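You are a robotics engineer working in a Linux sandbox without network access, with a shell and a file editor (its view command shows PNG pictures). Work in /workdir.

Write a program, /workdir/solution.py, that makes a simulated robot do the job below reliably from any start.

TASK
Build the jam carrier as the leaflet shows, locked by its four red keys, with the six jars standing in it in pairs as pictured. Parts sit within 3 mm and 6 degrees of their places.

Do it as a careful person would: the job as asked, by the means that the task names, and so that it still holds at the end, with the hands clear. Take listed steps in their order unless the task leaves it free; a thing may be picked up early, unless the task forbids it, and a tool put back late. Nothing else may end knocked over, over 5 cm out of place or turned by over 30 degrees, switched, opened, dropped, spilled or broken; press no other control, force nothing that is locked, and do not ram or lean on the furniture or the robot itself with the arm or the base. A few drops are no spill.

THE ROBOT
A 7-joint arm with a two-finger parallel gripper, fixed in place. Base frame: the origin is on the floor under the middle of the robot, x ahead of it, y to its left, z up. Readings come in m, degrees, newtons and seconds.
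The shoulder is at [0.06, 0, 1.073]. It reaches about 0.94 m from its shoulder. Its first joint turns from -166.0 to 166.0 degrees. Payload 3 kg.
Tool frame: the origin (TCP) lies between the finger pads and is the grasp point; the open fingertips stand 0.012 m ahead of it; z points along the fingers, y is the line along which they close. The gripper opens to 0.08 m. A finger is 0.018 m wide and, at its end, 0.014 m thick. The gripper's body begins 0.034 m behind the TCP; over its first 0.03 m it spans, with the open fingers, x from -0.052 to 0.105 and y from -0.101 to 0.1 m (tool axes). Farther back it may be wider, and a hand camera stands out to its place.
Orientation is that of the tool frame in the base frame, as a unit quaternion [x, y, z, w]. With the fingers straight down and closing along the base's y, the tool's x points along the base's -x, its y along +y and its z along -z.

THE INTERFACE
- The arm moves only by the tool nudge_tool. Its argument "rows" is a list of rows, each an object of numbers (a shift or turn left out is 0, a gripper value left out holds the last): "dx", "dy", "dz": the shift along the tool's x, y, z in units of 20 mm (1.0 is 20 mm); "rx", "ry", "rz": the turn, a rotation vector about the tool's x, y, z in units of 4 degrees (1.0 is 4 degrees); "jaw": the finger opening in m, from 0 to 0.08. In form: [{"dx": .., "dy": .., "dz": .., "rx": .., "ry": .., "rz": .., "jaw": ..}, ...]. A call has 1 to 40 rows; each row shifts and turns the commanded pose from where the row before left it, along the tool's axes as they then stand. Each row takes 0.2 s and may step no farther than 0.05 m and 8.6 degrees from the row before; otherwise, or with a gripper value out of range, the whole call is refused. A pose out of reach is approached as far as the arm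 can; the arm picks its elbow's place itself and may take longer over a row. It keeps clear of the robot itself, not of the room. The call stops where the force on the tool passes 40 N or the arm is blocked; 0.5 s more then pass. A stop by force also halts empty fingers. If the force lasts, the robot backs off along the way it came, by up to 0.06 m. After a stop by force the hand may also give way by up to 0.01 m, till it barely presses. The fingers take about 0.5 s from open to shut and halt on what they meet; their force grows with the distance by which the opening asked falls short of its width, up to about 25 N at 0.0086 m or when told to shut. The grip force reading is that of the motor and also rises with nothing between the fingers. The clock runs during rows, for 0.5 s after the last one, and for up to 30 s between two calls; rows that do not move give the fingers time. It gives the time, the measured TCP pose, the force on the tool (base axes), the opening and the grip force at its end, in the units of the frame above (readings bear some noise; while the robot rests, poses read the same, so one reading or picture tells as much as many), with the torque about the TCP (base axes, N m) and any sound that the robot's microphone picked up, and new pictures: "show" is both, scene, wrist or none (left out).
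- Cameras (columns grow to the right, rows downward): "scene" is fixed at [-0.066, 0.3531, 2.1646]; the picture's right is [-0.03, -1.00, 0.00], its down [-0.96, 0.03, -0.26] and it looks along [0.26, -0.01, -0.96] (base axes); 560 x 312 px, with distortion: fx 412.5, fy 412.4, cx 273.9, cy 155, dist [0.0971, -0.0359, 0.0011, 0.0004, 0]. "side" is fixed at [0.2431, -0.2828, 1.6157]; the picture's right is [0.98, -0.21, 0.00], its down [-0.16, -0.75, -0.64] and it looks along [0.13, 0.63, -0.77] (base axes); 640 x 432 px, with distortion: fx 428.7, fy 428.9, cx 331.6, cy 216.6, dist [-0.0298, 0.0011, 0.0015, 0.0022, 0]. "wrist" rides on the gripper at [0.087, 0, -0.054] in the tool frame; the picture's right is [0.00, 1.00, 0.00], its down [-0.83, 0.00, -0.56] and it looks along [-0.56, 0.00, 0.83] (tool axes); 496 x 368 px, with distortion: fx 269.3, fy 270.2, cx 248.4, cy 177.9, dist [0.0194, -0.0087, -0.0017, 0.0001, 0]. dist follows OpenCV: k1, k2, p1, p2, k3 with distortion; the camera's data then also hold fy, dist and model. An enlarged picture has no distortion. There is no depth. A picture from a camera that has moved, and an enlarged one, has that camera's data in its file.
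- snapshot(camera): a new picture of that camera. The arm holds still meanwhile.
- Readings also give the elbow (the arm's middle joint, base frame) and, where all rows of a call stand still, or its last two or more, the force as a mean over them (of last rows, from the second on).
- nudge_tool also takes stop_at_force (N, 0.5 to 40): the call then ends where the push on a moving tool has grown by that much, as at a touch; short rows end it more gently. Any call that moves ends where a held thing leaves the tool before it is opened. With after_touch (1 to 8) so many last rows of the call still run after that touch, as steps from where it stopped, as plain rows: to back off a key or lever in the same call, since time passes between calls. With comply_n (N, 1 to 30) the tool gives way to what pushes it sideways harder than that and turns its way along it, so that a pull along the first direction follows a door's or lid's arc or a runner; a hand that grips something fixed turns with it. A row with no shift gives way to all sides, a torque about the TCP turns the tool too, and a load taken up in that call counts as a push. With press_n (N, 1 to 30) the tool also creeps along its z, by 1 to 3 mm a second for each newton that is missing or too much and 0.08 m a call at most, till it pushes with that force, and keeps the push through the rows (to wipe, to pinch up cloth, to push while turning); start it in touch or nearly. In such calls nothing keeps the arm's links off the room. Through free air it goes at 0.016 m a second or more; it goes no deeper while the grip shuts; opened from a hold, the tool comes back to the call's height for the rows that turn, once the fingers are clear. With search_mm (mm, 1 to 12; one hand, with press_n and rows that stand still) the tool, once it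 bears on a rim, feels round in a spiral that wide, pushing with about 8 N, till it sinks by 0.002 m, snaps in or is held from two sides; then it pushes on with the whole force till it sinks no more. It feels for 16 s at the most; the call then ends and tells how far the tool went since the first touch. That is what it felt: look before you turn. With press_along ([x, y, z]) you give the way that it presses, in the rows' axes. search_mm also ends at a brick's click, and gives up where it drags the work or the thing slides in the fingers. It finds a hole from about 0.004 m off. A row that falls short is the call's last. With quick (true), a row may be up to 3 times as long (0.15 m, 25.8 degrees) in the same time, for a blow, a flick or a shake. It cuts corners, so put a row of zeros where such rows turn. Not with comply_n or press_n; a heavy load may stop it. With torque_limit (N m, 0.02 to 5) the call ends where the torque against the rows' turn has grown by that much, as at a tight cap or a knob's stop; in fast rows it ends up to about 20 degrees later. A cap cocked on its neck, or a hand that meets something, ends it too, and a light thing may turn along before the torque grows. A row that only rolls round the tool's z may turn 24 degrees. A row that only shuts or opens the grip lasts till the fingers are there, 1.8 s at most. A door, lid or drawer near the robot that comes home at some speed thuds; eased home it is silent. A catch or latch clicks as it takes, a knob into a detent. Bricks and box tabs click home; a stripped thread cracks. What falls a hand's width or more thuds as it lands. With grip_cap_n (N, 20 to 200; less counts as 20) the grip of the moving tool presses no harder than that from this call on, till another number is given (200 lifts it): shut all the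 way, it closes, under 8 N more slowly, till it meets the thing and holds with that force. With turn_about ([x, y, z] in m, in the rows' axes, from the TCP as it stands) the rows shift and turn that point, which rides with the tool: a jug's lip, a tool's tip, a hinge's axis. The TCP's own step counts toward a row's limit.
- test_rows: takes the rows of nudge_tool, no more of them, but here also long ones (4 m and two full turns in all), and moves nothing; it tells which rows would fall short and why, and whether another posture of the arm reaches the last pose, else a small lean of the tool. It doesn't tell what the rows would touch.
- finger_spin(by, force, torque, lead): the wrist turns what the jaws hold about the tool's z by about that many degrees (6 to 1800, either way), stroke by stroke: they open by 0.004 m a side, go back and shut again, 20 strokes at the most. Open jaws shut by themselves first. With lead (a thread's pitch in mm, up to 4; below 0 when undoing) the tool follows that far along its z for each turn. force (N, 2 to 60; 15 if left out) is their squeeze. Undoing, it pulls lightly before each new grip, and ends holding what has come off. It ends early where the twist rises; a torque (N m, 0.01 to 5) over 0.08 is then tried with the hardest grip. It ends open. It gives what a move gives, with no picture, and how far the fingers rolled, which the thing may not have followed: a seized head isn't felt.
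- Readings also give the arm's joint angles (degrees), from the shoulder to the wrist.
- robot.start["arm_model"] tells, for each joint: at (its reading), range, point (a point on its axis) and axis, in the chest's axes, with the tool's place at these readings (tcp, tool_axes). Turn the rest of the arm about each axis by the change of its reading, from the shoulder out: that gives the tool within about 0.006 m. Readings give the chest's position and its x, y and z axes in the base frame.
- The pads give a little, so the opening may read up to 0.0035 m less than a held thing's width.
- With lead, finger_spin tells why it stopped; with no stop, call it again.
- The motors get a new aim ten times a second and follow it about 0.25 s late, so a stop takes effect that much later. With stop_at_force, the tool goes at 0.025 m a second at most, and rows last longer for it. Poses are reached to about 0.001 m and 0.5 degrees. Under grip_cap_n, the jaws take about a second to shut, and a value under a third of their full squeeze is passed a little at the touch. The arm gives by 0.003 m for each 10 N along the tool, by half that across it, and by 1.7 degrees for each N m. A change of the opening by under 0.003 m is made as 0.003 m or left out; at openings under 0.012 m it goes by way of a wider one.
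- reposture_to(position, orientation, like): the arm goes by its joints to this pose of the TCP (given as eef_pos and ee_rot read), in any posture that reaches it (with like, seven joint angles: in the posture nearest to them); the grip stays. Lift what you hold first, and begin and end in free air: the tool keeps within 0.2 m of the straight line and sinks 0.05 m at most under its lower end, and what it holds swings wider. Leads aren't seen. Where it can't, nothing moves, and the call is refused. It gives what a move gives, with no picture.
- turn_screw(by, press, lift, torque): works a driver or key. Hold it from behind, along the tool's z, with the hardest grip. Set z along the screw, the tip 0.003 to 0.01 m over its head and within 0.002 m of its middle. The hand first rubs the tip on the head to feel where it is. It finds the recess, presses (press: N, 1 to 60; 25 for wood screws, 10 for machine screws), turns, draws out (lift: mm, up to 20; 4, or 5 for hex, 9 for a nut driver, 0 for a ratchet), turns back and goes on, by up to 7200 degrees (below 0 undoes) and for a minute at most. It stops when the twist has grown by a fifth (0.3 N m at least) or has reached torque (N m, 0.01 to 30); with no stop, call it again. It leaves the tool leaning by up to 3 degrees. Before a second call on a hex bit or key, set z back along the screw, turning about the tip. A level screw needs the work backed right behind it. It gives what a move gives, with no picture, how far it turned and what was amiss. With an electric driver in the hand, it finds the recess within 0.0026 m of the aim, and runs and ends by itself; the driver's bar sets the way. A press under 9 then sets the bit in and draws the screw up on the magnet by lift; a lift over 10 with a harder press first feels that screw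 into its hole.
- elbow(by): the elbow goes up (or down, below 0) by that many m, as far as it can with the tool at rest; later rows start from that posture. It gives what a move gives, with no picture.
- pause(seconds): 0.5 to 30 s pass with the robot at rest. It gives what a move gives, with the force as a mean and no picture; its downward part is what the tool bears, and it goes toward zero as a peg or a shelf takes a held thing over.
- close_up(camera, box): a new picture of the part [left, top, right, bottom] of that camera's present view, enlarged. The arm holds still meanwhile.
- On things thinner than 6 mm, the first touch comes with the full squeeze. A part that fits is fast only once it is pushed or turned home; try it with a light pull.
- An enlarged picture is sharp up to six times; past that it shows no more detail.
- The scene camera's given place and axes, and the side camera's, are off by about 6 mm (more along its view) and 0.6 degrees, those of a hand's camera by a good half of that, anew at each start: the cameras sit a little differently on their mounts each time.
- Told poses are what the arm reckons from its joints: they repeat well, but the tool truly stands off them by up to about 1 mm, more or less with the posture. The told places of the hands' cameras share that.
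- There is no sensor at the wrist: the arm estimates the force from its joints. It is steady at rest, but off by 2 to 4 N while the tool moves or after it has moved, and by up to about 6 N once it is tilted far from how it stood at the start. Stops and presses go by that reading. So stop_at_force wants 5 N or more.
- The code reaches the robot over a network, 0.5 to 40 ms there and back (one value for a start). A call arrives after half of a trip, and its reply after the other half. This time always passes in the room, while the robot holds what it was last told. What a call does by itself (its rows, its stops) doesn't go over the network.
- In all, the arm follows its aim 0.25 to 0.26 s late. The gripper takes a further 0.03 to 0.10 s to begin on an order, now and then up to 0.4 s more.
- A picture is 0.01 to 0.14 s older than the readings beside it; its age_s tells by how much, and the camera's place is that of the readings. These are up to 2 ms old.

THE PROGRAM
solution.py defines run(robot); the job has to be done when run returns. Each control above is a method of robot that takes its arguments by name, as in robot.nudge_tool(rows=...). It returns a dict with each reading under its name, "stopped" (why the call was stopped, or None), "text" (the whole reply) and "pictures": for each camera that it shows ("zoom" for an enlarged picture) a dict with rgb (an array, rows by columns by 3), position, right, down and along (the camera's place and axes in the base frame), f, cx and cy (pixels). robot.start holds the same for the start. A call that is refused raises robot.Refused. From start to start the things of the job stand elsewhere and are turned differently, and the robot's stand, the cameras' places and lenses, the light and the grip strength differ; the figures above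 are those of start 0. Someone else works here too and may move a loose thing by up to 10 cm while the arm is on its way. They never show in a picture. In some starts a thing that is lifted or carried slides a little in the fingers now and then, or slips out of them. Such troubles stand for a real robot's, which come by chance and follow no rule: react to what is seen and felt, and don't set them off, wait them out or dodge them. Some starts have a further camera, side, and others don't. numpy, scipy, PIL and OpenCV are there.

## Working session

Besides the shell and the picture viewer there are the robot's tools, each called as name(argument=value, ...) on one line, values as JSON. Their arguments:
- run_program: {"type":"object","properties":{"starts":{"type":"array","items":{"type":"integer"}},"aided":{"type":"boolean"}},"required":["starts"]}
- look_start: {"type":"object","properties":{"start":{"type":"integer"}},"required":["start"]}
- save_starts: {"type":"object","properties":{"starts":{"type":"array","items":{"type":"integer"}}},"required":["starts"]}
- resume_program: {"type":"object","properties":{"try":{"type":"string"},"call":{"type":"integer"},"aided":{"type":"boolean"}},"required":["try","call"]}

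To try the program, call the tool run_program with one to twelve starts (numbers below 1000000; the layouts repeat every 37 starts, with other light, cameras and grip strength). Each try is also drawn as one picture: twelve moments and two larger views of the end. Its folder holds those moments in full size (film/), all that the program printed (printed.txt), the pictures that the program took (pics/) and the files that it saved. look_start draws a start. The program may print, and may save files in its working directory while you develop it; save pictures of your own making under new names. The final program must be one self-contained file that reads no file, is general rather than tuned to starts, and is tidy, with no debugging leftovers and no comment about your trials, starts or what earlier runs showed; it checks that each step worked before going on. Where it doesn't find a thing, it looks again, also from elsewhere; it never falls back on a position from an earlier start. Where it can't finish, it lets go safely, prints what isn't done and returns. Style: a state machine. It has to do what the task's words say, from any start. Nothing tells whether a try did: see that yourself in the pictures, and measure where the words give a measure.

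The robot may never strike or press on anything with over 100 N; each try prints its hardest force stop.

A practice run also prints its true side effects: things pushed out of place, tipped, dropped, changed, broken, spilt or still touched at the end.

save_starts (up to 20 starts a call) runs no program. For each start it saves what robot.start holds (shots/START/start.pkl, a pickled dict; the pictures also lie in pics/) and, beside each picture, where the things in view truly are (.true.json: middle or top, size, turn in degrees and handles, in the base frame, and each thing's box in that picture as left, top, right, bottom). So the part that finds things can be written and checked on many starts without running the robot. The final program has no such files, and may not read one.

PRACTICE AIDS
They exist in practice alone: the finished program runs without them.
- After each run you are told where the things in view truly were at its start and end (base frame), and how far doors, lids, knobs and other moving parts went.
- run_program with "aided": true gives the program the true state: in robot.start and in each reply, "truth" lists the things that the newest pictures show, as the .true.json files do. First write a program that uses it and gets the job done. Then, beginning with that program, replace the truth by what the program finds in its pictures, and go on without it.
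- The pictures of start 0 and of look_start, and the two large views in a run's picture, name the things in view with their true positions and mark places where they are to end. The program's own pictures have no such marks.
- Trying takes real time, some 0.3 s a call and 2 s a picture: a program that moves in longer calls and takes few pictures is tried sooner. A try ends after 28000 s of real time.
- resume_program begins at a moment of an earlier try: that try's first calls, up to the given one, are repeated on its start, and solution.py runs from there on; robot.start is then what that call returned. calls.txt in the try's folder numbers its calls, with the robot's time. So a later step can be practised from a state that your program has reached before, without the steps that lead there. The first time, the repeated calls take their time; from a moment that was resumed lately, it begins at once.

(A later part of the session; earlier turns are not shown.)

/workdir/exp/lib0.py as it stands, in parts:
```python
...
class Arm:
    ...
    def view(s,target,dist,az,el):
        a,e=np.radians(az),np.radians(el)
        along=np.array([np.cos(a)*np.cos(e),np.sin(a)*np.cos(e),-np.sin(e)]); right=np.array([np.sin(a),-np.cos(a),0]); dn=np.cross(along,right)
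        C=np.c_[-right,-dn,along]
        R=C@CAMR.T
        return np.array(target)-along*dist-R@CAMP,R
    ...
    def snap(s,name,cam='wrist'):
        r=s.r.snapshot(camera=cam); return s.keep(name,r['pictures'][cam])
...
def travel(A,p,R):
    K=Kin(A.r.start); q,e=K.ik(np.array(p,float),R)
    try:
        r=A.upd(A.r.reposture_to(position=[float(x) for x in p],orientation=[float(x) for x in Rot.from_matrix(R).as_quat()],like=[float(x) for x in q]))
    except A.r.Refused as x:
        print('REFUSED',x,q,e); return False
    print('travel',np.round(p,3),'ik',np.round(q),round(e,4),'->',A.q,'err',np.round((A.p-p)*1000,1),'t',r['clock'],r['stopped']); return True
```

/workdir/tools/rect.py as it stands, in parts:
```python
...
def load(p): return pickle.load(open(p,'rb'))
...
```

```bash
cd /workdir
python3 - <<'EOF'
import pickle,json,numpy as np
for s in range(20):
    d=pickle.load(open(f'shots/{s}/start.pkl','rb')); c=d['pictures']['scene']
    P=np.array(c['position']);a=np.array(c['along']); X=P+a*(0.74-P[2])/a[2]
    T=np.array([t['centre'] for t in json.load(open(f'shots/{s}/pics/000_scene.true.json'))['things']])
    az=np.degrees(np.arctan2(T[:,1],T[:,0]-.06)); e=d['eef_pos']
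    print(s,'axis az %.0f r %.2f'%(np.degrees(np.arctan2(X[1],X[0]-.06)),np.hypot(X[1],X[0]-.06)),'things %.0f..%.0f'%(az.min(),az.max()),'mid %.0f'%((az.min()+az.max())/2), 'eef az %.0f'%np.degrees(np.arctan2(e[1],e[0]-.06)))
EOF
cat > exp/e5.py <<'EOF'
def run(robot):
    A=Arm(robot)
    T=robot.start['truth']; pickle.dump(T,open('truth.pkl','wb'))
    import builtins,io,contextlib
    with contextlib.redirect_stdout(io.StringIO()) as buf:
        def get(n,k=0): return [t for t in T if t['name']==n][k]
        def azof(p): return np.degrees(np.arctan2(p[1],p[0]-0.06))
        c=robot.start['pictures']['scene']; P=np.array(c['position']);a=np.array(c['along']); az0=azof(P+a*(0.74-P[2])/a[2])
        def look(name,X,d,az,el,first=False):
            p,R=A.view(X,d,az,el)
            if travel(A,p,R): A.snap(name)
        for k,da in enumerate([35,0,-35]):
            a=np.radians(az0+da); look(f'sv{k}',[0.06+0.58*np.cos(a),0.58*np.sin(a),0.74],0.53,az0+da,70)
        F=np.array(get('carrier floor')['centre']); a=azof(F)
        for k,(da,el,d) in enumerate([(0,56,0.36),(-75,65,0.36),(0,85,0.30),(75,65,0.36)]):
            look(f'fl{k}',F,d,a+da,el)
        E=(np.array(get('carrier end',0)['centre'])+get('carrier end',1)['centre'])/2
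        look('er0',E,0.36,azof(E),56); look('er1',E,0.36,azof(E)+40,50)
        S=np.array(get('long divider')['centre']); look('sr0',S,0.33,azof(S),62); look('sr1',S,0.33,get('long divider')['yaw']+180,62)
        for k in (1,2):
            K=np.array(get('wooden key',k)['centre']); look(f'key{k}a',K,0.26,azof(K)-35,56); look(f'key{k}b',K,0.26,azof(K)+35,56)
    open('log.txt','w').write(buf.getvalue())
EOF
cat exp/lib0.py exp/e5.py > solution.py
```

```text
0 axis az 53 r 0.43 things 5..98 mid 51 eef az 90
1 axis az 40 r 0.56 things 11..93 mid 52 eef az 88
2 axis az -46 r 0.50 things -88..3 mid -43 eef az -38
3 axis az -15 r 0.50 things -50..41 mid -5 eef az 14
4 axis az 45 r 0.57 things 2..87 mid 44 eef az 47
5 axis az 49 r 0.52 things 10..95 mid 52 eef az 51
6 axis az 52 r 0.57 things 10..104 mid 57 eef az 77
7 axis az 50 r 0.38 things -3..101 mid 49 eef az 44
8 axis az 35 r 0.40 things -8..91 mid 41 eef az -1
9 axis az 49 r 0.48 things 5..94 mid 49 eef az 66
10 axis az 50 r 0.54 things 12..95 mid 54 eef az 49
11 axis az 59 r 0.45 things 10..104 mid 57 eef az 13
12 axis az 52 r 0.65 things 10..91 mid 50 eef az 4
13 axis az 40 r 0.57 things -2..87 mid 43 eef az 43
14 axis az 48 r 0.43 things 0..99 mid 50 eef az 83
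15 axis az 38 r 0.58 things 1..83 mid 42 eef az 30
16 axis az 56 r 0.59 things 8..92 mid 50 eef az 9
17 axis az 48 r 0.51 things 6..91 mid 48 eef az 29
18 axis az 2 r 0.54 things -41..45 mid 2 eef az -42
19 axis az 50 r 0.57 things 8..89 mid 48 eef az 3
```

run_program(starts=[1,2,3,4,5,6,8,11,13,16,17,19], aided=true)

```text
start 1: the program ran to its end; ended at 38 s after 30 calls; force stops 0; side effects: none; picture: runs/007_start1/film.png
truly, at the start (base frame, m): carrier floor middle [0.364, 0.428, 0.752], turned -38.0 degrees; carrier end middle [0.329, 0.677, 0.827], turned -42.0 degrees; carrier side middle [0.13, 0.69, 0.771], turned -46.0 degrees; short divider middle [0.023, 0.685, 0.766], turned -46.0 degrees; carrier end middle [0.362, 0.715, 0.827], turned -42.0 degrees; carrier side middle [0.159, 0.717, 0.771], turned -46.0 degrees; short divider middle [0.122, 0.583, 0.766], turned -46.0 degrees; long divider middle [0.102, 0.662, 0.769], turned -46.0 degrees; handle bar middle [0.653, 0.524, 0.748], turned -51.0 degrees; wooden key middle [0.504, 0.215, 0.763], turned -50.0 degrees; wooden key middle [0.614, 0.234, 0.759], turned -150.0 degrees; wooden key middle [0.569, 0.139, 0.763], turned -50.0 degrees; wooden key middle [0.602, 0.101, 0.763], turned -50.0 degrees; damson jam jar middle [0.843, 0.406, 0.777], turned 149.0 degrees; damson jam jar middle [0.562, 0.478, 0.777], turned -145.0 degrees; quince jam jar middle [0.762, 0.252, 0.777], turned -162.0 degrees
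truly, at the end (base frame, m): carrier floor middle [0.364, 0.428, 0.752], turned -38.0 degrees; carrier end middle [0.329, 0.677, 0.827], turned -42.0 degrees; carrier side middle [0.13, 0.69, 0.771], turned -46.0 degrees; short divider middle [0.023, 0.685, 0.766], turned -46.0 degrees; carrier end middle [0.362, 0.715, 0.827], turned -42.0 degrees; carrier side middle [0.159, 0.717, 0.771], turned -46.0 degrees; short divider middle [0.122, 0.583, 0.766], turned -46.0 degrees; long divider middle [0.102, 0.662, 0.769], turned -46.0 degrees; handle bar middle [0.653, 0.524, 0.748], turned -51.0 degrees; wooden key middle [0.504, 0.215, 0.763], turned -50.0 degrees; wooden key middle [0.614, 0.234, 0.759], turned -150.0 degrees; wooden key middle [0.569, 0.139, 0.763], turned -50.0 degrees; wooden key middle [0.602, 0.101, 0.763], turned -50.0 degrees; damson jam jar middle [0.843, 0.406, 0.777], turned 149.0 degrees; damson jam jar middle [0.562, 0.478, 0.777], turned -145.0 degrees; quince jam jar middle [0.762, 0.252, 0.777], turned -162.0 degrees

start 2: the program ran to its end; ended at 37 s after 30 calls; force stops 0; side effects: none; picture: runs/007_start2/film.png
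truly, at the start (base frame, m): carrier floor middle [0.511, -0.33, 0.752], turned -57.0 degrees; carrier end middle [0.715, -0.249, 0.827], turned -124.0 degrees; carrier side middle [0.645, -0.079, 0.771], turned -140.0 degrees; short divider middle [0.649, 0.027, 0.766], turned -140.0 degrees; carrier end middle [0.756, -0.278, 0.827], turned -124.0 degrees; carrier side middle [0.671, -0.11, 0.771], turned -140.0 degrees; short divider middle [0.539, -0.063, 0.766], turned -140.0 degrees; long divider middle [0.62, -0.049, 0.769], turned -140.0 degrees; handle bar middle [0.285, -0.278, 0.748], turned -141.0 degrees; wooden key middle [0.305, -0.487, 0.759], turned -108.0 degrees; wooden key middle [0.277, -0.383, 0.759], turned -158.0 degrees; wooden key middle [0.073, -0.484, 0.759], turned 61.0 degrees; wooden key middle [0.127, -0.573, 0.748], turned 76.0 degrees; damson jam jar middle [0.419, -0.662, 0.777], turned 123.0 degrees; damson jam jar middle [0.382, -0.409, 0.777], turned -57.0 degrees; quince jam jar middle [0.264, -0.669, 0.777], turned -104.0 degrees
truly, at the end (base frame, m): carrier floor middle [0.511, -0.33, 0.752], turned -57.0 degrees; carrier end middle [0.715, -0.249, 0.827], turned -124.0 degrees; carrier side middle [0.645, -0.079, 0.771], turned -140.0 degrees; short divider middle [0.649, 0.027, 0.766], turned -140.0 degrees; carrier end middle [0.756, -0.278, 0.827], turned -124.0 degrees; carrier side middle [0.671, -0.11, 0.771], turned -140.0 degrees; short divider middle [0.539, -0.063, 0.766], turned -140.0 degrees; long divider middle [0.62, -0.049, 0.769], turned -140.0 degrees; handle bar middle [0.285, -0.278, 0.748], turned -141.0 degrees; wooden key middle [0.305, -0.487, 0.759], turned -108.0 degrees; wooden key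 middle [0.277, -0.383, 0.759], turned -158.0 degrees; wooden key middle [0.073, -0.484, 0.759], turned 61.0 degrees; wooden key middle [0.127, -0.573, 0.748], turned 76.0 degrees; damson jam jar middle [0.419, -0.662, 0.777], turned 123.0 degrees; damson jam jar middle [0.382, -0.409, 0.777], turned -57.0 degrees; quince jam jar middle [0.264, -0.669, 0.777], turned -104.0 degrees

start 3: the program ran to its end; ended at 37 s after 30 calls; force stops 0; side effects: none; picture: runs/007_start3/film.png
truly, at the start (base frame, m): carrier floor middle [0.624, -0.004, 0.752], turned 155.0 degrees; carrier end middle [0.736, 0.245, 0.827], turned -90.0 degrees; carrier side middle [0.517, 0.258, 0.771], turned -91.0 degrees; short divider middle [0.438, 0.331, 0.766], turned -91.0 degrees; carrier end middle [0.786, 0.246, 0.827], turned -90.0 degrees; carrier side middle [0.557, 0.258, 0.771], turned -91.0 degrees; short divider middle [0.435, 0.189, 0.766], turned -91.0 degrees; long divider middle [0.477, 0.259, 0.769], turned -91.0 degrees; handle bar middle [0.417, -0.08, 0.748], turned -92.0 degrees; wooden key middle [0.44, -0.275, 0.763], turned -90.0 degrees; wooden key middle [0.54, -0.197, 0.759], turned 30.0 degrees; wooden key middle [0.486, -0.487, 0.759], turned -126.0 degrees; wooden key middle [0.534, -0.575, 0.759], turned -164.0 degrees; damson jam jar middle [0.73, -0.345, 0.777], turned 177.0 degrees; damson jam jar middle [0.507, -0.255, 0.777], turned 169.0 degrees; quince jam jar middle [0.557, -0.497, 0.777], turned -127.0 degrees
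truly, at the end (base frame, m): carrier floor middle [0.624, -0.004, 0.752], turned 155.0 degrees; carrier end middle [0.736, 0.245, 0.827], turned -90.0 degrees; carrier side middle [0.517, 0.258, 0.771], turned -91.0 degrees; short divider middle [0.438, 0.331, 0.766], turned -91.0 degrees; carrier end middle [0.786, 0.246, 0.827], turned -90.0 degrees; carrier side middle [0.557, 0.258, 0.771], turned -91.0 degrees; short divider middle [0.435, 0.189, 0.766], turned -91.0 degrees; long divider middle [0.477, 0.259, 0.769], turned -91.0 degrees; handle bar middle [0.417, -0.08, 0.748], turned -92.0 degrees; wooden key middle [0.44, -0.275, 0.763], turned -90.0 degrees; wooden key middle [0.54, -0.197, 0.759], turned 30.0 degrees; wooden key middle [0.486, -0.487, 0.759], turned -126.0 degrees; wooden key middle [0.534, -0.575, 0.759], turned -164.0 degrees; damson jam jar middle [0.73, -0.345, 0.777], turned 177.0 degrees; damson jam jar middle [0.507, -0.255, 0.777], turned 169.0 degrees; quince jam jar middle [0.557, -0.497, 0.777], turned -127.0 degrees

start 4: the program ran to its end; ended at 35 s after 29 calls; force stops 0; side effects: none; picture: runs/007_start4/film.png
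truly, at the start (base frame, m): carrier floor middle [0.534, 0.508, 0.752], turned 133.0 degrees; carrier end middle [0.354, 0.66, 0.827], turned -45.0 degrees; carrier side middle [0.198, 0.614, 0.771], turned -50.0 degrees; short divider middle [0.092, 0.616, 0.766], turned -50.0 degrees; carrier end middle [0.39, 0.695, 0.827], turned -45.0 degrees; carrier side middle [0.229, 0.64, 0.771], turned -50.0 degrees; short divider middle [0.183, 0.508, 0.766], turned -50.0 degrees; long divider middle [0.168, 0.588, 0.769], turned -50.0 degrees; handle bar middle [0.409, 0.352, 0.748], turned -174.0 degrees; wooden key middle [0.467, 0.245, 0.759], turned -59.0 degrees; wooden key middle [0.51, 0.111, 0.759], turned 58.0 degrees; wooden key middle [0.514, 0.072, 0.759], turned -83.0 degrees; wooden key middle [0.687, 0.106, 0.759], turned -137.0 degrees; damson jam jar middle [0.723, 0.219, 0.777], turned -94.0 degrees; damson jam jar middle [0.574, 0.279, 0.777], turned -133.0 degrees; quince jam jar middle [0.696, 0.019, 0.777], turned -35.0 degrees
truly, at the end (base frame, m): carrier floor middle [0.534, 0.508, 0.752], turned 133.0 degrees; carrier end middle [0.354, 0.66, 0.827], turned -45.0 degrees; carrier side middle [0.198, 0.614, 0.771], turned -50.0 degrees; short divider middle [0.092, 0.616, 0.766], turned -50.0 degrees; carrier end middle [0.39, 0.695, 0.827], turned -45.0 degrees; carrier side middle [0.229, 0.64, 0.771], turned -50.0 degrees; short divider middle [0.183, 0.508, 0.766], turned -50.0 degrees; long divider middle [0.168, 0.588, 0.769], turned -50.0 degrees; handle bar middle [0.409, 0.352, 0.748], turned -174.0 degrees; wooden key middle [0.467, 0.245, 0.759], turned -59.0 degrees; wooden key middle [0.51, 0.111, 0.759], turned 58.0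 degrees; wooden key middle [0.514, 0.072, 0.759], turned -83.0 degrees; wooden key middle [0.687, 0.106, 0.759], turned -137.0 degrees; damson jam jar middle [0.723, 0.219, 0.777], turned -94.0 degrees; damson jam jar middle [0.574, 0.279, 0.777], turned -133.0 degrees; quince jam jar middle [0.696, 0.019, 0.777], turned -35.0 degrees

start 5: the program ran to its end; ended at 36 s after 30 calls; force stops 0; side effects: none; picture: runs/007_start5/film.png
truly, at the start (base frame, m): carrier floor middle [0.44, 0.484, 0.752], turned 136.0 degrees; carrier end middle [0.254, 0.722, 0.827], turned -32.0 degrees; carrier side middle [0.109, 0.682, 0.771], turned -40.0 degrees; short divider middle [0.003, 0.666, 0.766], turned -40.0 degrees; carrier end middle [0.28, 0.765, 0.827], turned -32.0 degrees; carrier side middle [0.135, 0.712, 0.771], turned -40.0 degrees; short divider middle [0.113, 0.575, 0.766], turned -40.0 degrees; long divider middle [0.084, 0.651, 0.769], turned -40.0 degrees; handle bar middle [0.279, 0.374, 0.748], turned -44.0 degrees; wooden key middle [0.556, 0.263, 0.759], turned 126.0 degrees; wooden key middle [0.391, 0.266, 0.759], turned 69.0 degrees; wooden key middle [0.496, 0.306, 0.759], turned 53.0 degrees; wooden key middle [0.565, 0.089, 0.763], turned -45.0 degrees; damson jam jar middle [0.679, 0.278, 0.777], turned -80.0 degrees; damson jam jar middle [0.623, 0.342, 0.777], turned 47.0 degrees; quince jam jar middle [0.721, 0.131, 0.777], turned 118.0 degrees
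truly, at the end (base frame, m): carrier floor middle [0.44, 0.484, 0.752], turned 136.0 degrees; carrier end middle [0.254, 0.722, 0.827], turned -32.0 degrees; carrier side middle [0.109, 0.682, 0.771], turned -40.0 degrees; short divider middle [0.003, 0.666, 0.766], turned -40.0 degrees; carrier end middle [0.28, 0.765, 0.827], turned -32.0 degrees; carrier side middle [0.135, 0.712, 0.771], turned -40.0 degrees; short divider middle [0.113, 0.575, 0.766], turned -40.0 degrees; long divider middle [0.084, 0.651, 0.769], turned -40.0 degrees; handle bar middle [0.279, 0.374, 0.748], turned -44.0 degrees; wooden key middle [0.556, 0.263, 0.759], turned 126.0 degrees; wooden key middle [0.391, 0.266, 0.759], turned 69.0 degrees; wooden key middle [0.496, 0.306, 0.759], turned 53.0 degrees; wooden key middle [0.565, 0.089, 0.763], turned -45.0 degrees; damson jam jar middle [0.679, 0.278, 0.777], turned -80.0 degrees; damson jam jar middle [0.623, 0.342, 0.777], turned 47.0 degrees; quince jam jar middle [0.721, 0.131, 0.777], turned 118.0 degrees

start 6: the program ran to its end; ended at 36 s after 30 calls; force stops 0; side effects: none; picture: runs/007_start6/film.png
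truly, at the start (base frame, m): carrier floor middle [0.304, 0.483, 0.752], turned -42.0 degrees; carrier end middle [0.174, 0.718, 0.827], turned -27.0 degrees; carrier side middle [0.02, 0.598, 0.771], turned -49.0 degrees; short divider middle [-0.087, 0.6, 0.766], turned -49.0 degrees; carrier end middle [0.197, 0.763, 0.827], turned -27.0 degrees; carrier side middle [0.05, 0.624, 0.771], turned -49.0 degrees; short divider middle [0.006, 0.492, 0.766], turned -49.0 degrees; long divider middle [-0.01, 0.572, 0.769], turned -49.0 degrees; handle bar middle [0.216, 0.359, 0.748], turned 115.0 degrees; wooden key middle [0.397, 0.246, 0.762], turned -53.0 degrees; wooden key middle [0.485, 0.224, 0.759], turned 30.0 degrees; wooden key middle [0.448, 0.132, 0.763], turned -53.0 degrees; wooden key middle [0.642, 0.105, 0.759], turned 80.0 degrees; damson jam jar middle [0.72, 0.401, 0.777], turned -89.0 degrees; damson jam jar middle [0.494, 0.338, 0.777], turned 84.0 degrees; quince jam jar middle [0.673, 0.28, 0.777], turned 116.0 degrees
truly, at the end (base frame, m): carrier floor middle [0.304, 0.483, 0.752], turned -42.0 degrees; carrier end middle [0.174, 0.718, 0.827], turned -27.0 degrees; carrier side middle [0.02, 0.598, 0.771], turned -49.0 degrees; short divider middle [-0.087, 0.6, 0.766], turned -49.0 degrees; carrier end middle [0.197, 0.763, 0.827], turned -27.0 degrees; carrier side middle [0.05, 0.624, 0.771], turned -49.0 degrees; short divider middle [0.006, 0.492, 0.766], turned -49.0 degrees; long divider middle [-0.01, 0.572, 0.769], turned -49.0 degrees; handle bar middle [0.216, 0.359, 0.748], turned 115.0 degrees; wooden key middle [0.397, 0.246, 0.762], turned -53.0 degrees; wooden key middle [0.485, 0.224, 0.759], turned 30.0 degrees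; wooden key middle [0.448, 0.132, 0.763], turned -53.0 degrees; wooden key middle [0.642, 0.105, 0.759], turned 80.0 degrees; damson jam jar middle [0.72, 0.401, 0.777], turned -89.0 degrees; damson jam jar middle [0.494, 0.338, 0.777], turned 84.0 degrees; quince jam jar middle [0.673, 0.28, 0.777], turned 116.0 degrees

start 8: the program ran to its end; ended at 38 s after 30 calls; force stops 0; side effects: none; picture: runs/007_start8/film.png
truly, at the start (base frame, m): carrier floor middle [0.457, 0.449, 0.752], turned -139.0 degrees; carrier end middle [0.329, 0.621, 0.827], turned -19.0 degrees; carrier side middle [0.154, 0.579, 0.771], turned -46.0 degrees; short divider middle [0.048, 0.575, 0.766], turned -46.0 degrees; carrier end middle [0.345, 0.668, 0.827], turned -19.0 degrees; carrier side middle [0.183, 0.607, 0.771], turned -46.0 degrees; short divider middle [0.146, 0.472, 0.766], turned -46.0 degrees; long divider middle [0.126, 0.551, 0.769], turned -46.0 degrees; handle bar middle [0.493, 0.328, 0.748], turned 46.0 degrees; wooden key middle [0.401, 0.178, 0.759], turned 12.0 degrees; wooden key middle [0.552, 0.162, 0.759], turned 177.0 degrees; wooden key middle [0.508, 0.04, 0.759], turned -150.0 degrees; wooden key middle [0.636, -0.086, 0.759], turned 95.0 degrees; damson jam jar middle [0.702, 0.181, 0.777], turned -127.0 degrees; damson jam jar middle [0.527, 0.235, 0.777], turned 16.0 degrees; quince jam jar middle [0.732, -0.007, 0.777], turned -133.0 degrees
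truly, at the end (base frame, m): carrier floor middle [0.457, 0.449, 0.752], turned -139.0 degrees; carrier end middle [0.329, 0.621, 0.827], turned -19.0 degrees; carrier side middle [0.154, 0.579, 0.771], turned -46.0 degrees; short divider middle [0.048, 0.575, 0.766], turned -46.0 degrees; carrier end middle [0.345, 0.668, 0.827], turned -19.0 degrees; carrier side middle [0.183, 0.607, 0.771], turned -46.0 degrees; short divider middle [0.146, 0.472, 0.766], turned -46.0 degrees; long divider middle [0.126, 0.551, 0.769], turned -46.0 degrees; handle bar middle [0.493, 0.328, 0.748], turned 46.0 degrees; wooden key middle [0.401, 0.178, 0.759], turned 12.0 degrees; wooden key middle [0.552, 0.162, 0.759], turned 177.0 degrees; wooden key middle [0.508, 0.04, 0.759], turned -150.0 degrees; wooden key middle [0.636, -0.086, 0.759], turned 95.0 degrees; damson jam jar middle [0.702, 0.181, 0.777], turned -127.0 degrees; damson jam jar middle [0.527, 0.235, 0.777], turned 16.0 degrees; quince jam jar middle [0.732, -0.007, 0.777], turned -133.0 degrees

start 11: the program ran to its end; ended at 38 s after 30 calls; force stops 0; side effects: none; picture: runs/007_start11/film.png
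truly, at the start (base frame, m): carrier floor middle [0.284, 0.464, 0.752], turned -142.0 degrees; carrier end middle [0.197, 0.742, 0.827], turned -29.0 degrees; carrier side middle [0.015, 0.605, 0.771], turned -45.0 degrees; short divider middle [-0.092, 0.598, 0.766], turned -45.0 degrees; carrier end middle [0.221, 0.786, 0.827], turned -29.0 degrees; carrier side middle [0.043, 0.634, 0.771], turned -45.0 degrees; short divider middle [0.01, 0.498, 0.766], turned -45.0 degrees; long divider middle [-0.013, 0.577, 0.769], turned -45.0 degrees; handle bar middle [0.199, 0.306, 0.748], turned -47.0 degrees; wooden key middle [0.347, 0.159, 0.759], turned -76.0 degrees; wooden key middle [0.382, 0.121, 0.759], turned 110.0 degrees; wooden key middle [0.448, 0.196, 0.748], turned 68.0 degrees; wooden key middle [0.475, 0.104, 0.763], turned -46.0 degrees; damson jam jar middle [0.602, 0.341, 0.777], turned 0.0 degrees; damson jam jar middle [0.419, 0.28, 0.777], turned -50.0 degrees; quince jam jar middle [0.58, 0.096, 0.777], turned -68.0 degrees
truly, at the end (base frame, m): carrier floor middle [0.284, 0.464, 0.752], turned -142.0 degrees; carrier end middle [0.197, 0.742, 0.827], turned -29.0 degrees; carrier side middle [0.015, 0.605, 0.771], turned -45.0 degrees; short divider middle [-0.092, 0.598, 0.766], turned -45.0 degrees; carrier end middle [0.221, 0.786, 0.827], turned -29.0 degrees; carrier side middle [0.043, 0.634, 0.771], turned -45.0 degrees; short divider middle [0.01, 0.498, 0.766], turned -45.0 degrees; long divider middle [-0.013, 0.577, 0.769], turned -45.0 degrees; handle bar middle [0.199, 0.306, 0.748], turned -47.0 degrees; wooden key middle [0.347, 0.159, 0.759], turned -76.0 degrees; wooden key middle [0.382, 0.121, 0.759], turned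 110.0 degrees; wooden key middle [0.448, 0.196, 0.748], turned 68.0 degrees; wooden key middle [0.475, 0.104, 0.763], turned -46.0 degrees; damson jam jar middle [0.602, 0.341, 0.777], turned 0.0 degrees; damson jam jar middle [0.419, 0.28, 0.777], turned -50.0 degrees; quince jam jar middle [0.58, 0.096, 0.777], turned -68.0 degrees

start 13: the program ran to its end; ended at 38 s after 30 calls; force stops 0; side effects: none; picture: runs/007_start13/film.png
truly, at the start (base frame, m): carrier floor middle [0.481, 0.481, 0.752], turned 66.0 degrees; carrier end middle [0.356, 0.686, 0.827], turned -41.0 degrees; carrier side middle [0.196, 0.583, 0.771], turned -48.0 degrees; short divider middle [0.089, 0.582, 0.766], turned -48.0 degrees; carrier end middle [0.389, 0.723, 0.827], turned -41.0 degrees; carrier side middle [0.225, 0.61, 0.771], turned -48.0 degrees; short divider middle [0.184, 0.477, 0.766], turned -48.0 degrees; long divider middle [0.166, 0.556, 0.769], turned -48.0 degrees; handle bar middle [0.37, 0.332, 0.748], turned -40.0 degrees; wooden key middle [0.552, 0.239, 0.759], turned 172.0 degrees; wooden key middle [0.501, 0.22, 0.759], turned -49.0 degrees; wooden key middle [0.612, 0.081, 0.763], turned -45.0 degrees; wooden key middle [0.683, 0.048, 0.763], turned -45.0 degrees; damson jam jar middle [0.697, 0.262, 0.777], turned 12.0 degrees; damson jam jar middle [0.559, 0.316, 0.777], turned 31.0 degrees; quince jam jar middle [0.717, -0.022, 0.777], turned 93.0 degrees
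truly, at the end (base frame, m): carrier floor middle [0.481, 0.481, 0.752], turned 66.0 degrees; carrier end middle [0.356, 0.686, 0.827], turned -41.0 degrees; carrier side middle [0.196, 0.583, 0.771], turned -48.0 degrees; short divider middle [0.089, 0.582, 0.766], turned -48.0 degrees; carrier end middle [0.389, 0.723, 0.827], turned -41.0 degrees; carrier side middle [0.225, 0.61, 0.771], turned -48.0 degrees; short divider middle [0.184, 0.477, 0.766], turned -48.0 degrees; long divider middle [0.166, 0.556, 0.769], turned -48.0 degrees; handle bar middle [0.37, 0.332, 0.748], turned -40.0 degrees; wooden key middle [0.552, 0.239, 0.759], turned 172.0 degrees; wooden key middle [0.501, 0.22, 0.759], turned -49.0 degrees; wooden key middle [0.612, 0.081, 0.763], turned -45.0 degrees; wooden key middle [0.683, 0.048, 0.763], turned -45.0 degrees; damson jam jar middle [0.697, 0.262, 0.777], turned 12.0 degrees; damson jam jar middle [0.559, 0.316, 0.777], turned 31.0 degrees; quince jam jar middle [0.717, -0.022, 0.777], turned 93.0 degrees

start 16: the program ran to its end; ended at 38 s after 30 calls; force stops 0; side effects: none; picture: runs/007_start16/film.png
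truly, at the start (base frame, m): carrier floor middle [0.459, 0.51, 0.752], turned 97.0 degrees; carrier end middle [0.242, 0.788, 0.827], turned -66.0 degrees; carrier side middle [0.147, 0.657, 0.771], turned -48.0 degrees; short divider middle [0.04, 0.656, 0.766], turned -48.0 degrees; carrier end middle [0.288, 0.808, 0.827], turned -66.0 degrees; carrier side middle [0.176, 0.684, 0.771], turned -48.0 degrees; short divider middle [0.135, 0.551, 0.766], turned -48.0 degrees; long divider middle [0.117, 0.631, 0.769], turned -48.0 degrees; handle bar middle [0.309, 0.354, 0.748], turned -50.0 degrees; wooden key middle [0.522, 0.222, 0.759], turned 62.0 degrees; wooden key middle [0.488, 0.264, 0.759], turned 162.0 degrees; wooden key middle [0.53, 0.153, 0.763], turned -45.0 degrees; wooden key middle [0.599, 0.267, 0.759], turned 7.0 degrees; damson jam jar middle [0.787, 0.408, 0.777], turned -11.0 degrees; damson jam jar middle [0.552, 0.313, 0.777], turned 72.0 degrees; quince jam jar middle [0.729, 0.099, 0.777], turned -94.0 degrees
truly, at the end (base frame, m): carrier floor middle [0.459, 0.51, 0.752], turned 97.0 degrees; carrier end middle [0.242, 0.788, 0.827], turned -66.0 degrees; carrier side middle [0.147, 0.657, 0.771], turned -48.0 degrees; short divider middle [0.04, 0.656, 0.766], turned -48.0 degrees; carrier end middle [0.288, 0.808, 0.827], turned -66.0 degrees; carrier side middle [0.176, 0.684, 0.771], turned -48.0 degrees; short divider middle [0.135, 0.551, 0.766], turned -48.0 degrees; long divider middle [0.117, 0.631, 0.769], turned -48.0 degrees; handle bar middle [0.309, 0.354, 0.748], turned -50.0 degrees; wooden key middle [0.522, 0.222, 0.759], turned 62.0 degrees; wooden key middle [0.488, 0.264, 0.759], turned 162.0 degrees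; wooden key middle [0.53, 0.153, 0.763], turned -45.0 degrees; wooden key middle [0.599, 0.267, 0.759], turned 7.0 degrees; damson jam jar middle [0.787, 0.408, 0.777], turned -11.0 degrees; damson jam jar middle [0.552, 0.313, 0.777], turned 72.0 degrees; quince jam jar middle [0.729, 0.099, 0.777], turned -94.0 degrees

start 17: the program ran to its end; ended at 39 s after 30 calls; force stops 0; side effects: none; picture: runs/007_start17/film.png
truly, at the start (base frame, m): carrier floor middle [0.413, 0.491, 0.752], turned 49.0 degrees; carrier end middle [0.277, 0.791, 0.827], turned -34.0 degrees; carrier side middle [0.16, 0.634, 0.771], turned -48.0 degrees; short divider middle [0.053, 0.633, 0.766], turned -48.0 degrees; carrier end middle [0.305, 0.832, 0.827], turned -34.0 degrees; carrier side middle [0.19, 0.661, 0.771], turned -48.0 degrees; short divider middle [0.149, 0.528, 0.766], turned -48.0 degrees; long divider middle [0.131, 0.607, 0.769], turned -48.0 degrees; handle bar middle [0.277, 0.34, 0.748], turned -43.0 degrees; wooden key middle [0.625, 0.284, 0.759], turned -21.0 degrees; wooden key middle [0.55, 0.216, 0.759], turned 22.0 degrees; wooden key middle [0.453, 0.157, 0.759], turned 133.0 degrees; wooden key middle [0.658, 0.062, 0.759], turned 31.0 degrees; damson jam jar middle [0.687, 0.329, 0.777], turned -141.0 degrees; damson jam jar middle [0.487, 0.32, 0.777], turned 125.0 degrees; quince jam jar middle [0.678, 0.132, 0.777], turned -132.0 degrees
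truly, at the end (base frame, m): carrier floor middle [0.413, 0.491, 0.752], turned 49.0 degrees; carrier end middle [0.277, 0.791, 0.827], turned -34.0 degrees; carrier side middle [0.16, 0.634, 0.771], turned -48.0 degrees; short divider middle [0.053, 0.633, 0.766], turned -48.0 degrees; carrier end middle [0.305, 0.832, 0.827], turned -34.0 degrees; carrier side middle [0.19, 0.661, 0.771], turned -48.0 degrees; short divider middle [0.149, 0.528, 0.766], turned -48.0 degrees; long divider middle [0.131, 0.607, 0.769], turned -48.0 degrees; handle bar middle [0.277, 0.34, 0.748], turned -43.0 degrees; wooden key middle [0.625, 0.284, 0.759], turned -21.0 degrees; wooden key middle [0.55, 0.216, 0.759], turned 22.0 degrees; wooden key middle [0.453, 0.157, 0.759], turned 133.0 degrees; wooden key middle [0.658, 0.062, 0.759], turned 31.0 degrees; damson jam jar middle [0.687, 0.329, 0.777], turned -141.0 degrees; damson jam jar middle [0.487, 0.32, 0.777], turned 125.0 degrees; quince jam jar middle [0.678, 0.132, 0.777], turned -132.0 degrees

start 19: the program ran to its end; ended at 38 s after 30 calls; force stops 0; side effects: none; picture: runs/007_start19/film.png
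truly, at the start (base frame, m): carrier floor middle [0.503, 0.469, 0.752], turned -175.0 degrees; carrier end middle [0.297, 0.722, 0.827], turned -8.0 degrees; carrier side middle [0.181, 0.614, 0.771], turned -41.0 degrees; short divider middle [0.074, 0.6, 0.766], turned -41.0 degrees; carrier end middle [0.304, 0.771, 0.827], turned -8.0 degrees; carrier side middle [0.207, 0.644, 0.771], turned -41.0 degrees; short divider middle [0.181, 0.507, 0.766], turned -41.0 degrees; long divider middle [0.154, 0.584, 0.769], turned -41.0 degrees; handle bar middle [0.33, 0.344, 0.748], turned 145.0 degrees; wooden key middle [0.43, 0.226, 0.759], turned 51.0 degrees; wooden key middle [0.523, 0.128, 0.763], turned -49.0 degrees; wooden key middle [0.631, 0.166, 0.759], turned 126.0 degrees; wooden key middle [0.656, 0.082, 0.759], turned 81.0 degrees; damson jam jar middle [0.777, 0.344, 0.777], turned 78.0 degrees; damson jam jar middle [0.564, 0.245, 0.777], turned -32.0 degrees; quince jam jar middle [0.715, 0.166, 0.777], turned -69.0 degrees
truly, at the end (base frame, m): carrier floor middle [0.503, 0.469, 0.752], turned -175.0 degrees; carrier end middle [0.297, 0.722, 0.827], turned -8.0 degrees; carrier side middle [0.181, 0.614, 0.771], turned -41.0 degrees; short divider middle [0.074, 0.6, 0.766], turned -41.0 degrees; carrier end middle [0.304, 0.771, 0.827], turned -8.0 degrees; carrier side middle [0.207, 0.644, 0.771], turned -41.0 degrees; short divider middle [0.181, 0.507, 0.766], turned -41.0 degrees; long divider middle [0.154, 0.584, 0.769], turned -41.0 degrees; handle bar middle [0.33, 0.344, 0.748], turned 145.0 degrees; wooden key middle [0.43, 0.226, 0.759], turned 51.0 degrees; wooden key middle [0.523, 0.128, 0.763], turned -49.0 degrees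; wooden key middle [0.631, 0.166, 0.759], turned 126.0 degrees; wooden key middle [0.656, 0.082, 0.759], turned 81.0 degrees; damson jam jar middle [0.777, 0.344, 0.777], turned 78.0 degrees; damson jam jar middle [0.564, 0.245, 0.777], turned -32.0 degrees; quince jam jar middle [0.715, 0.166, 0.777], turned -69.0 degrees
```

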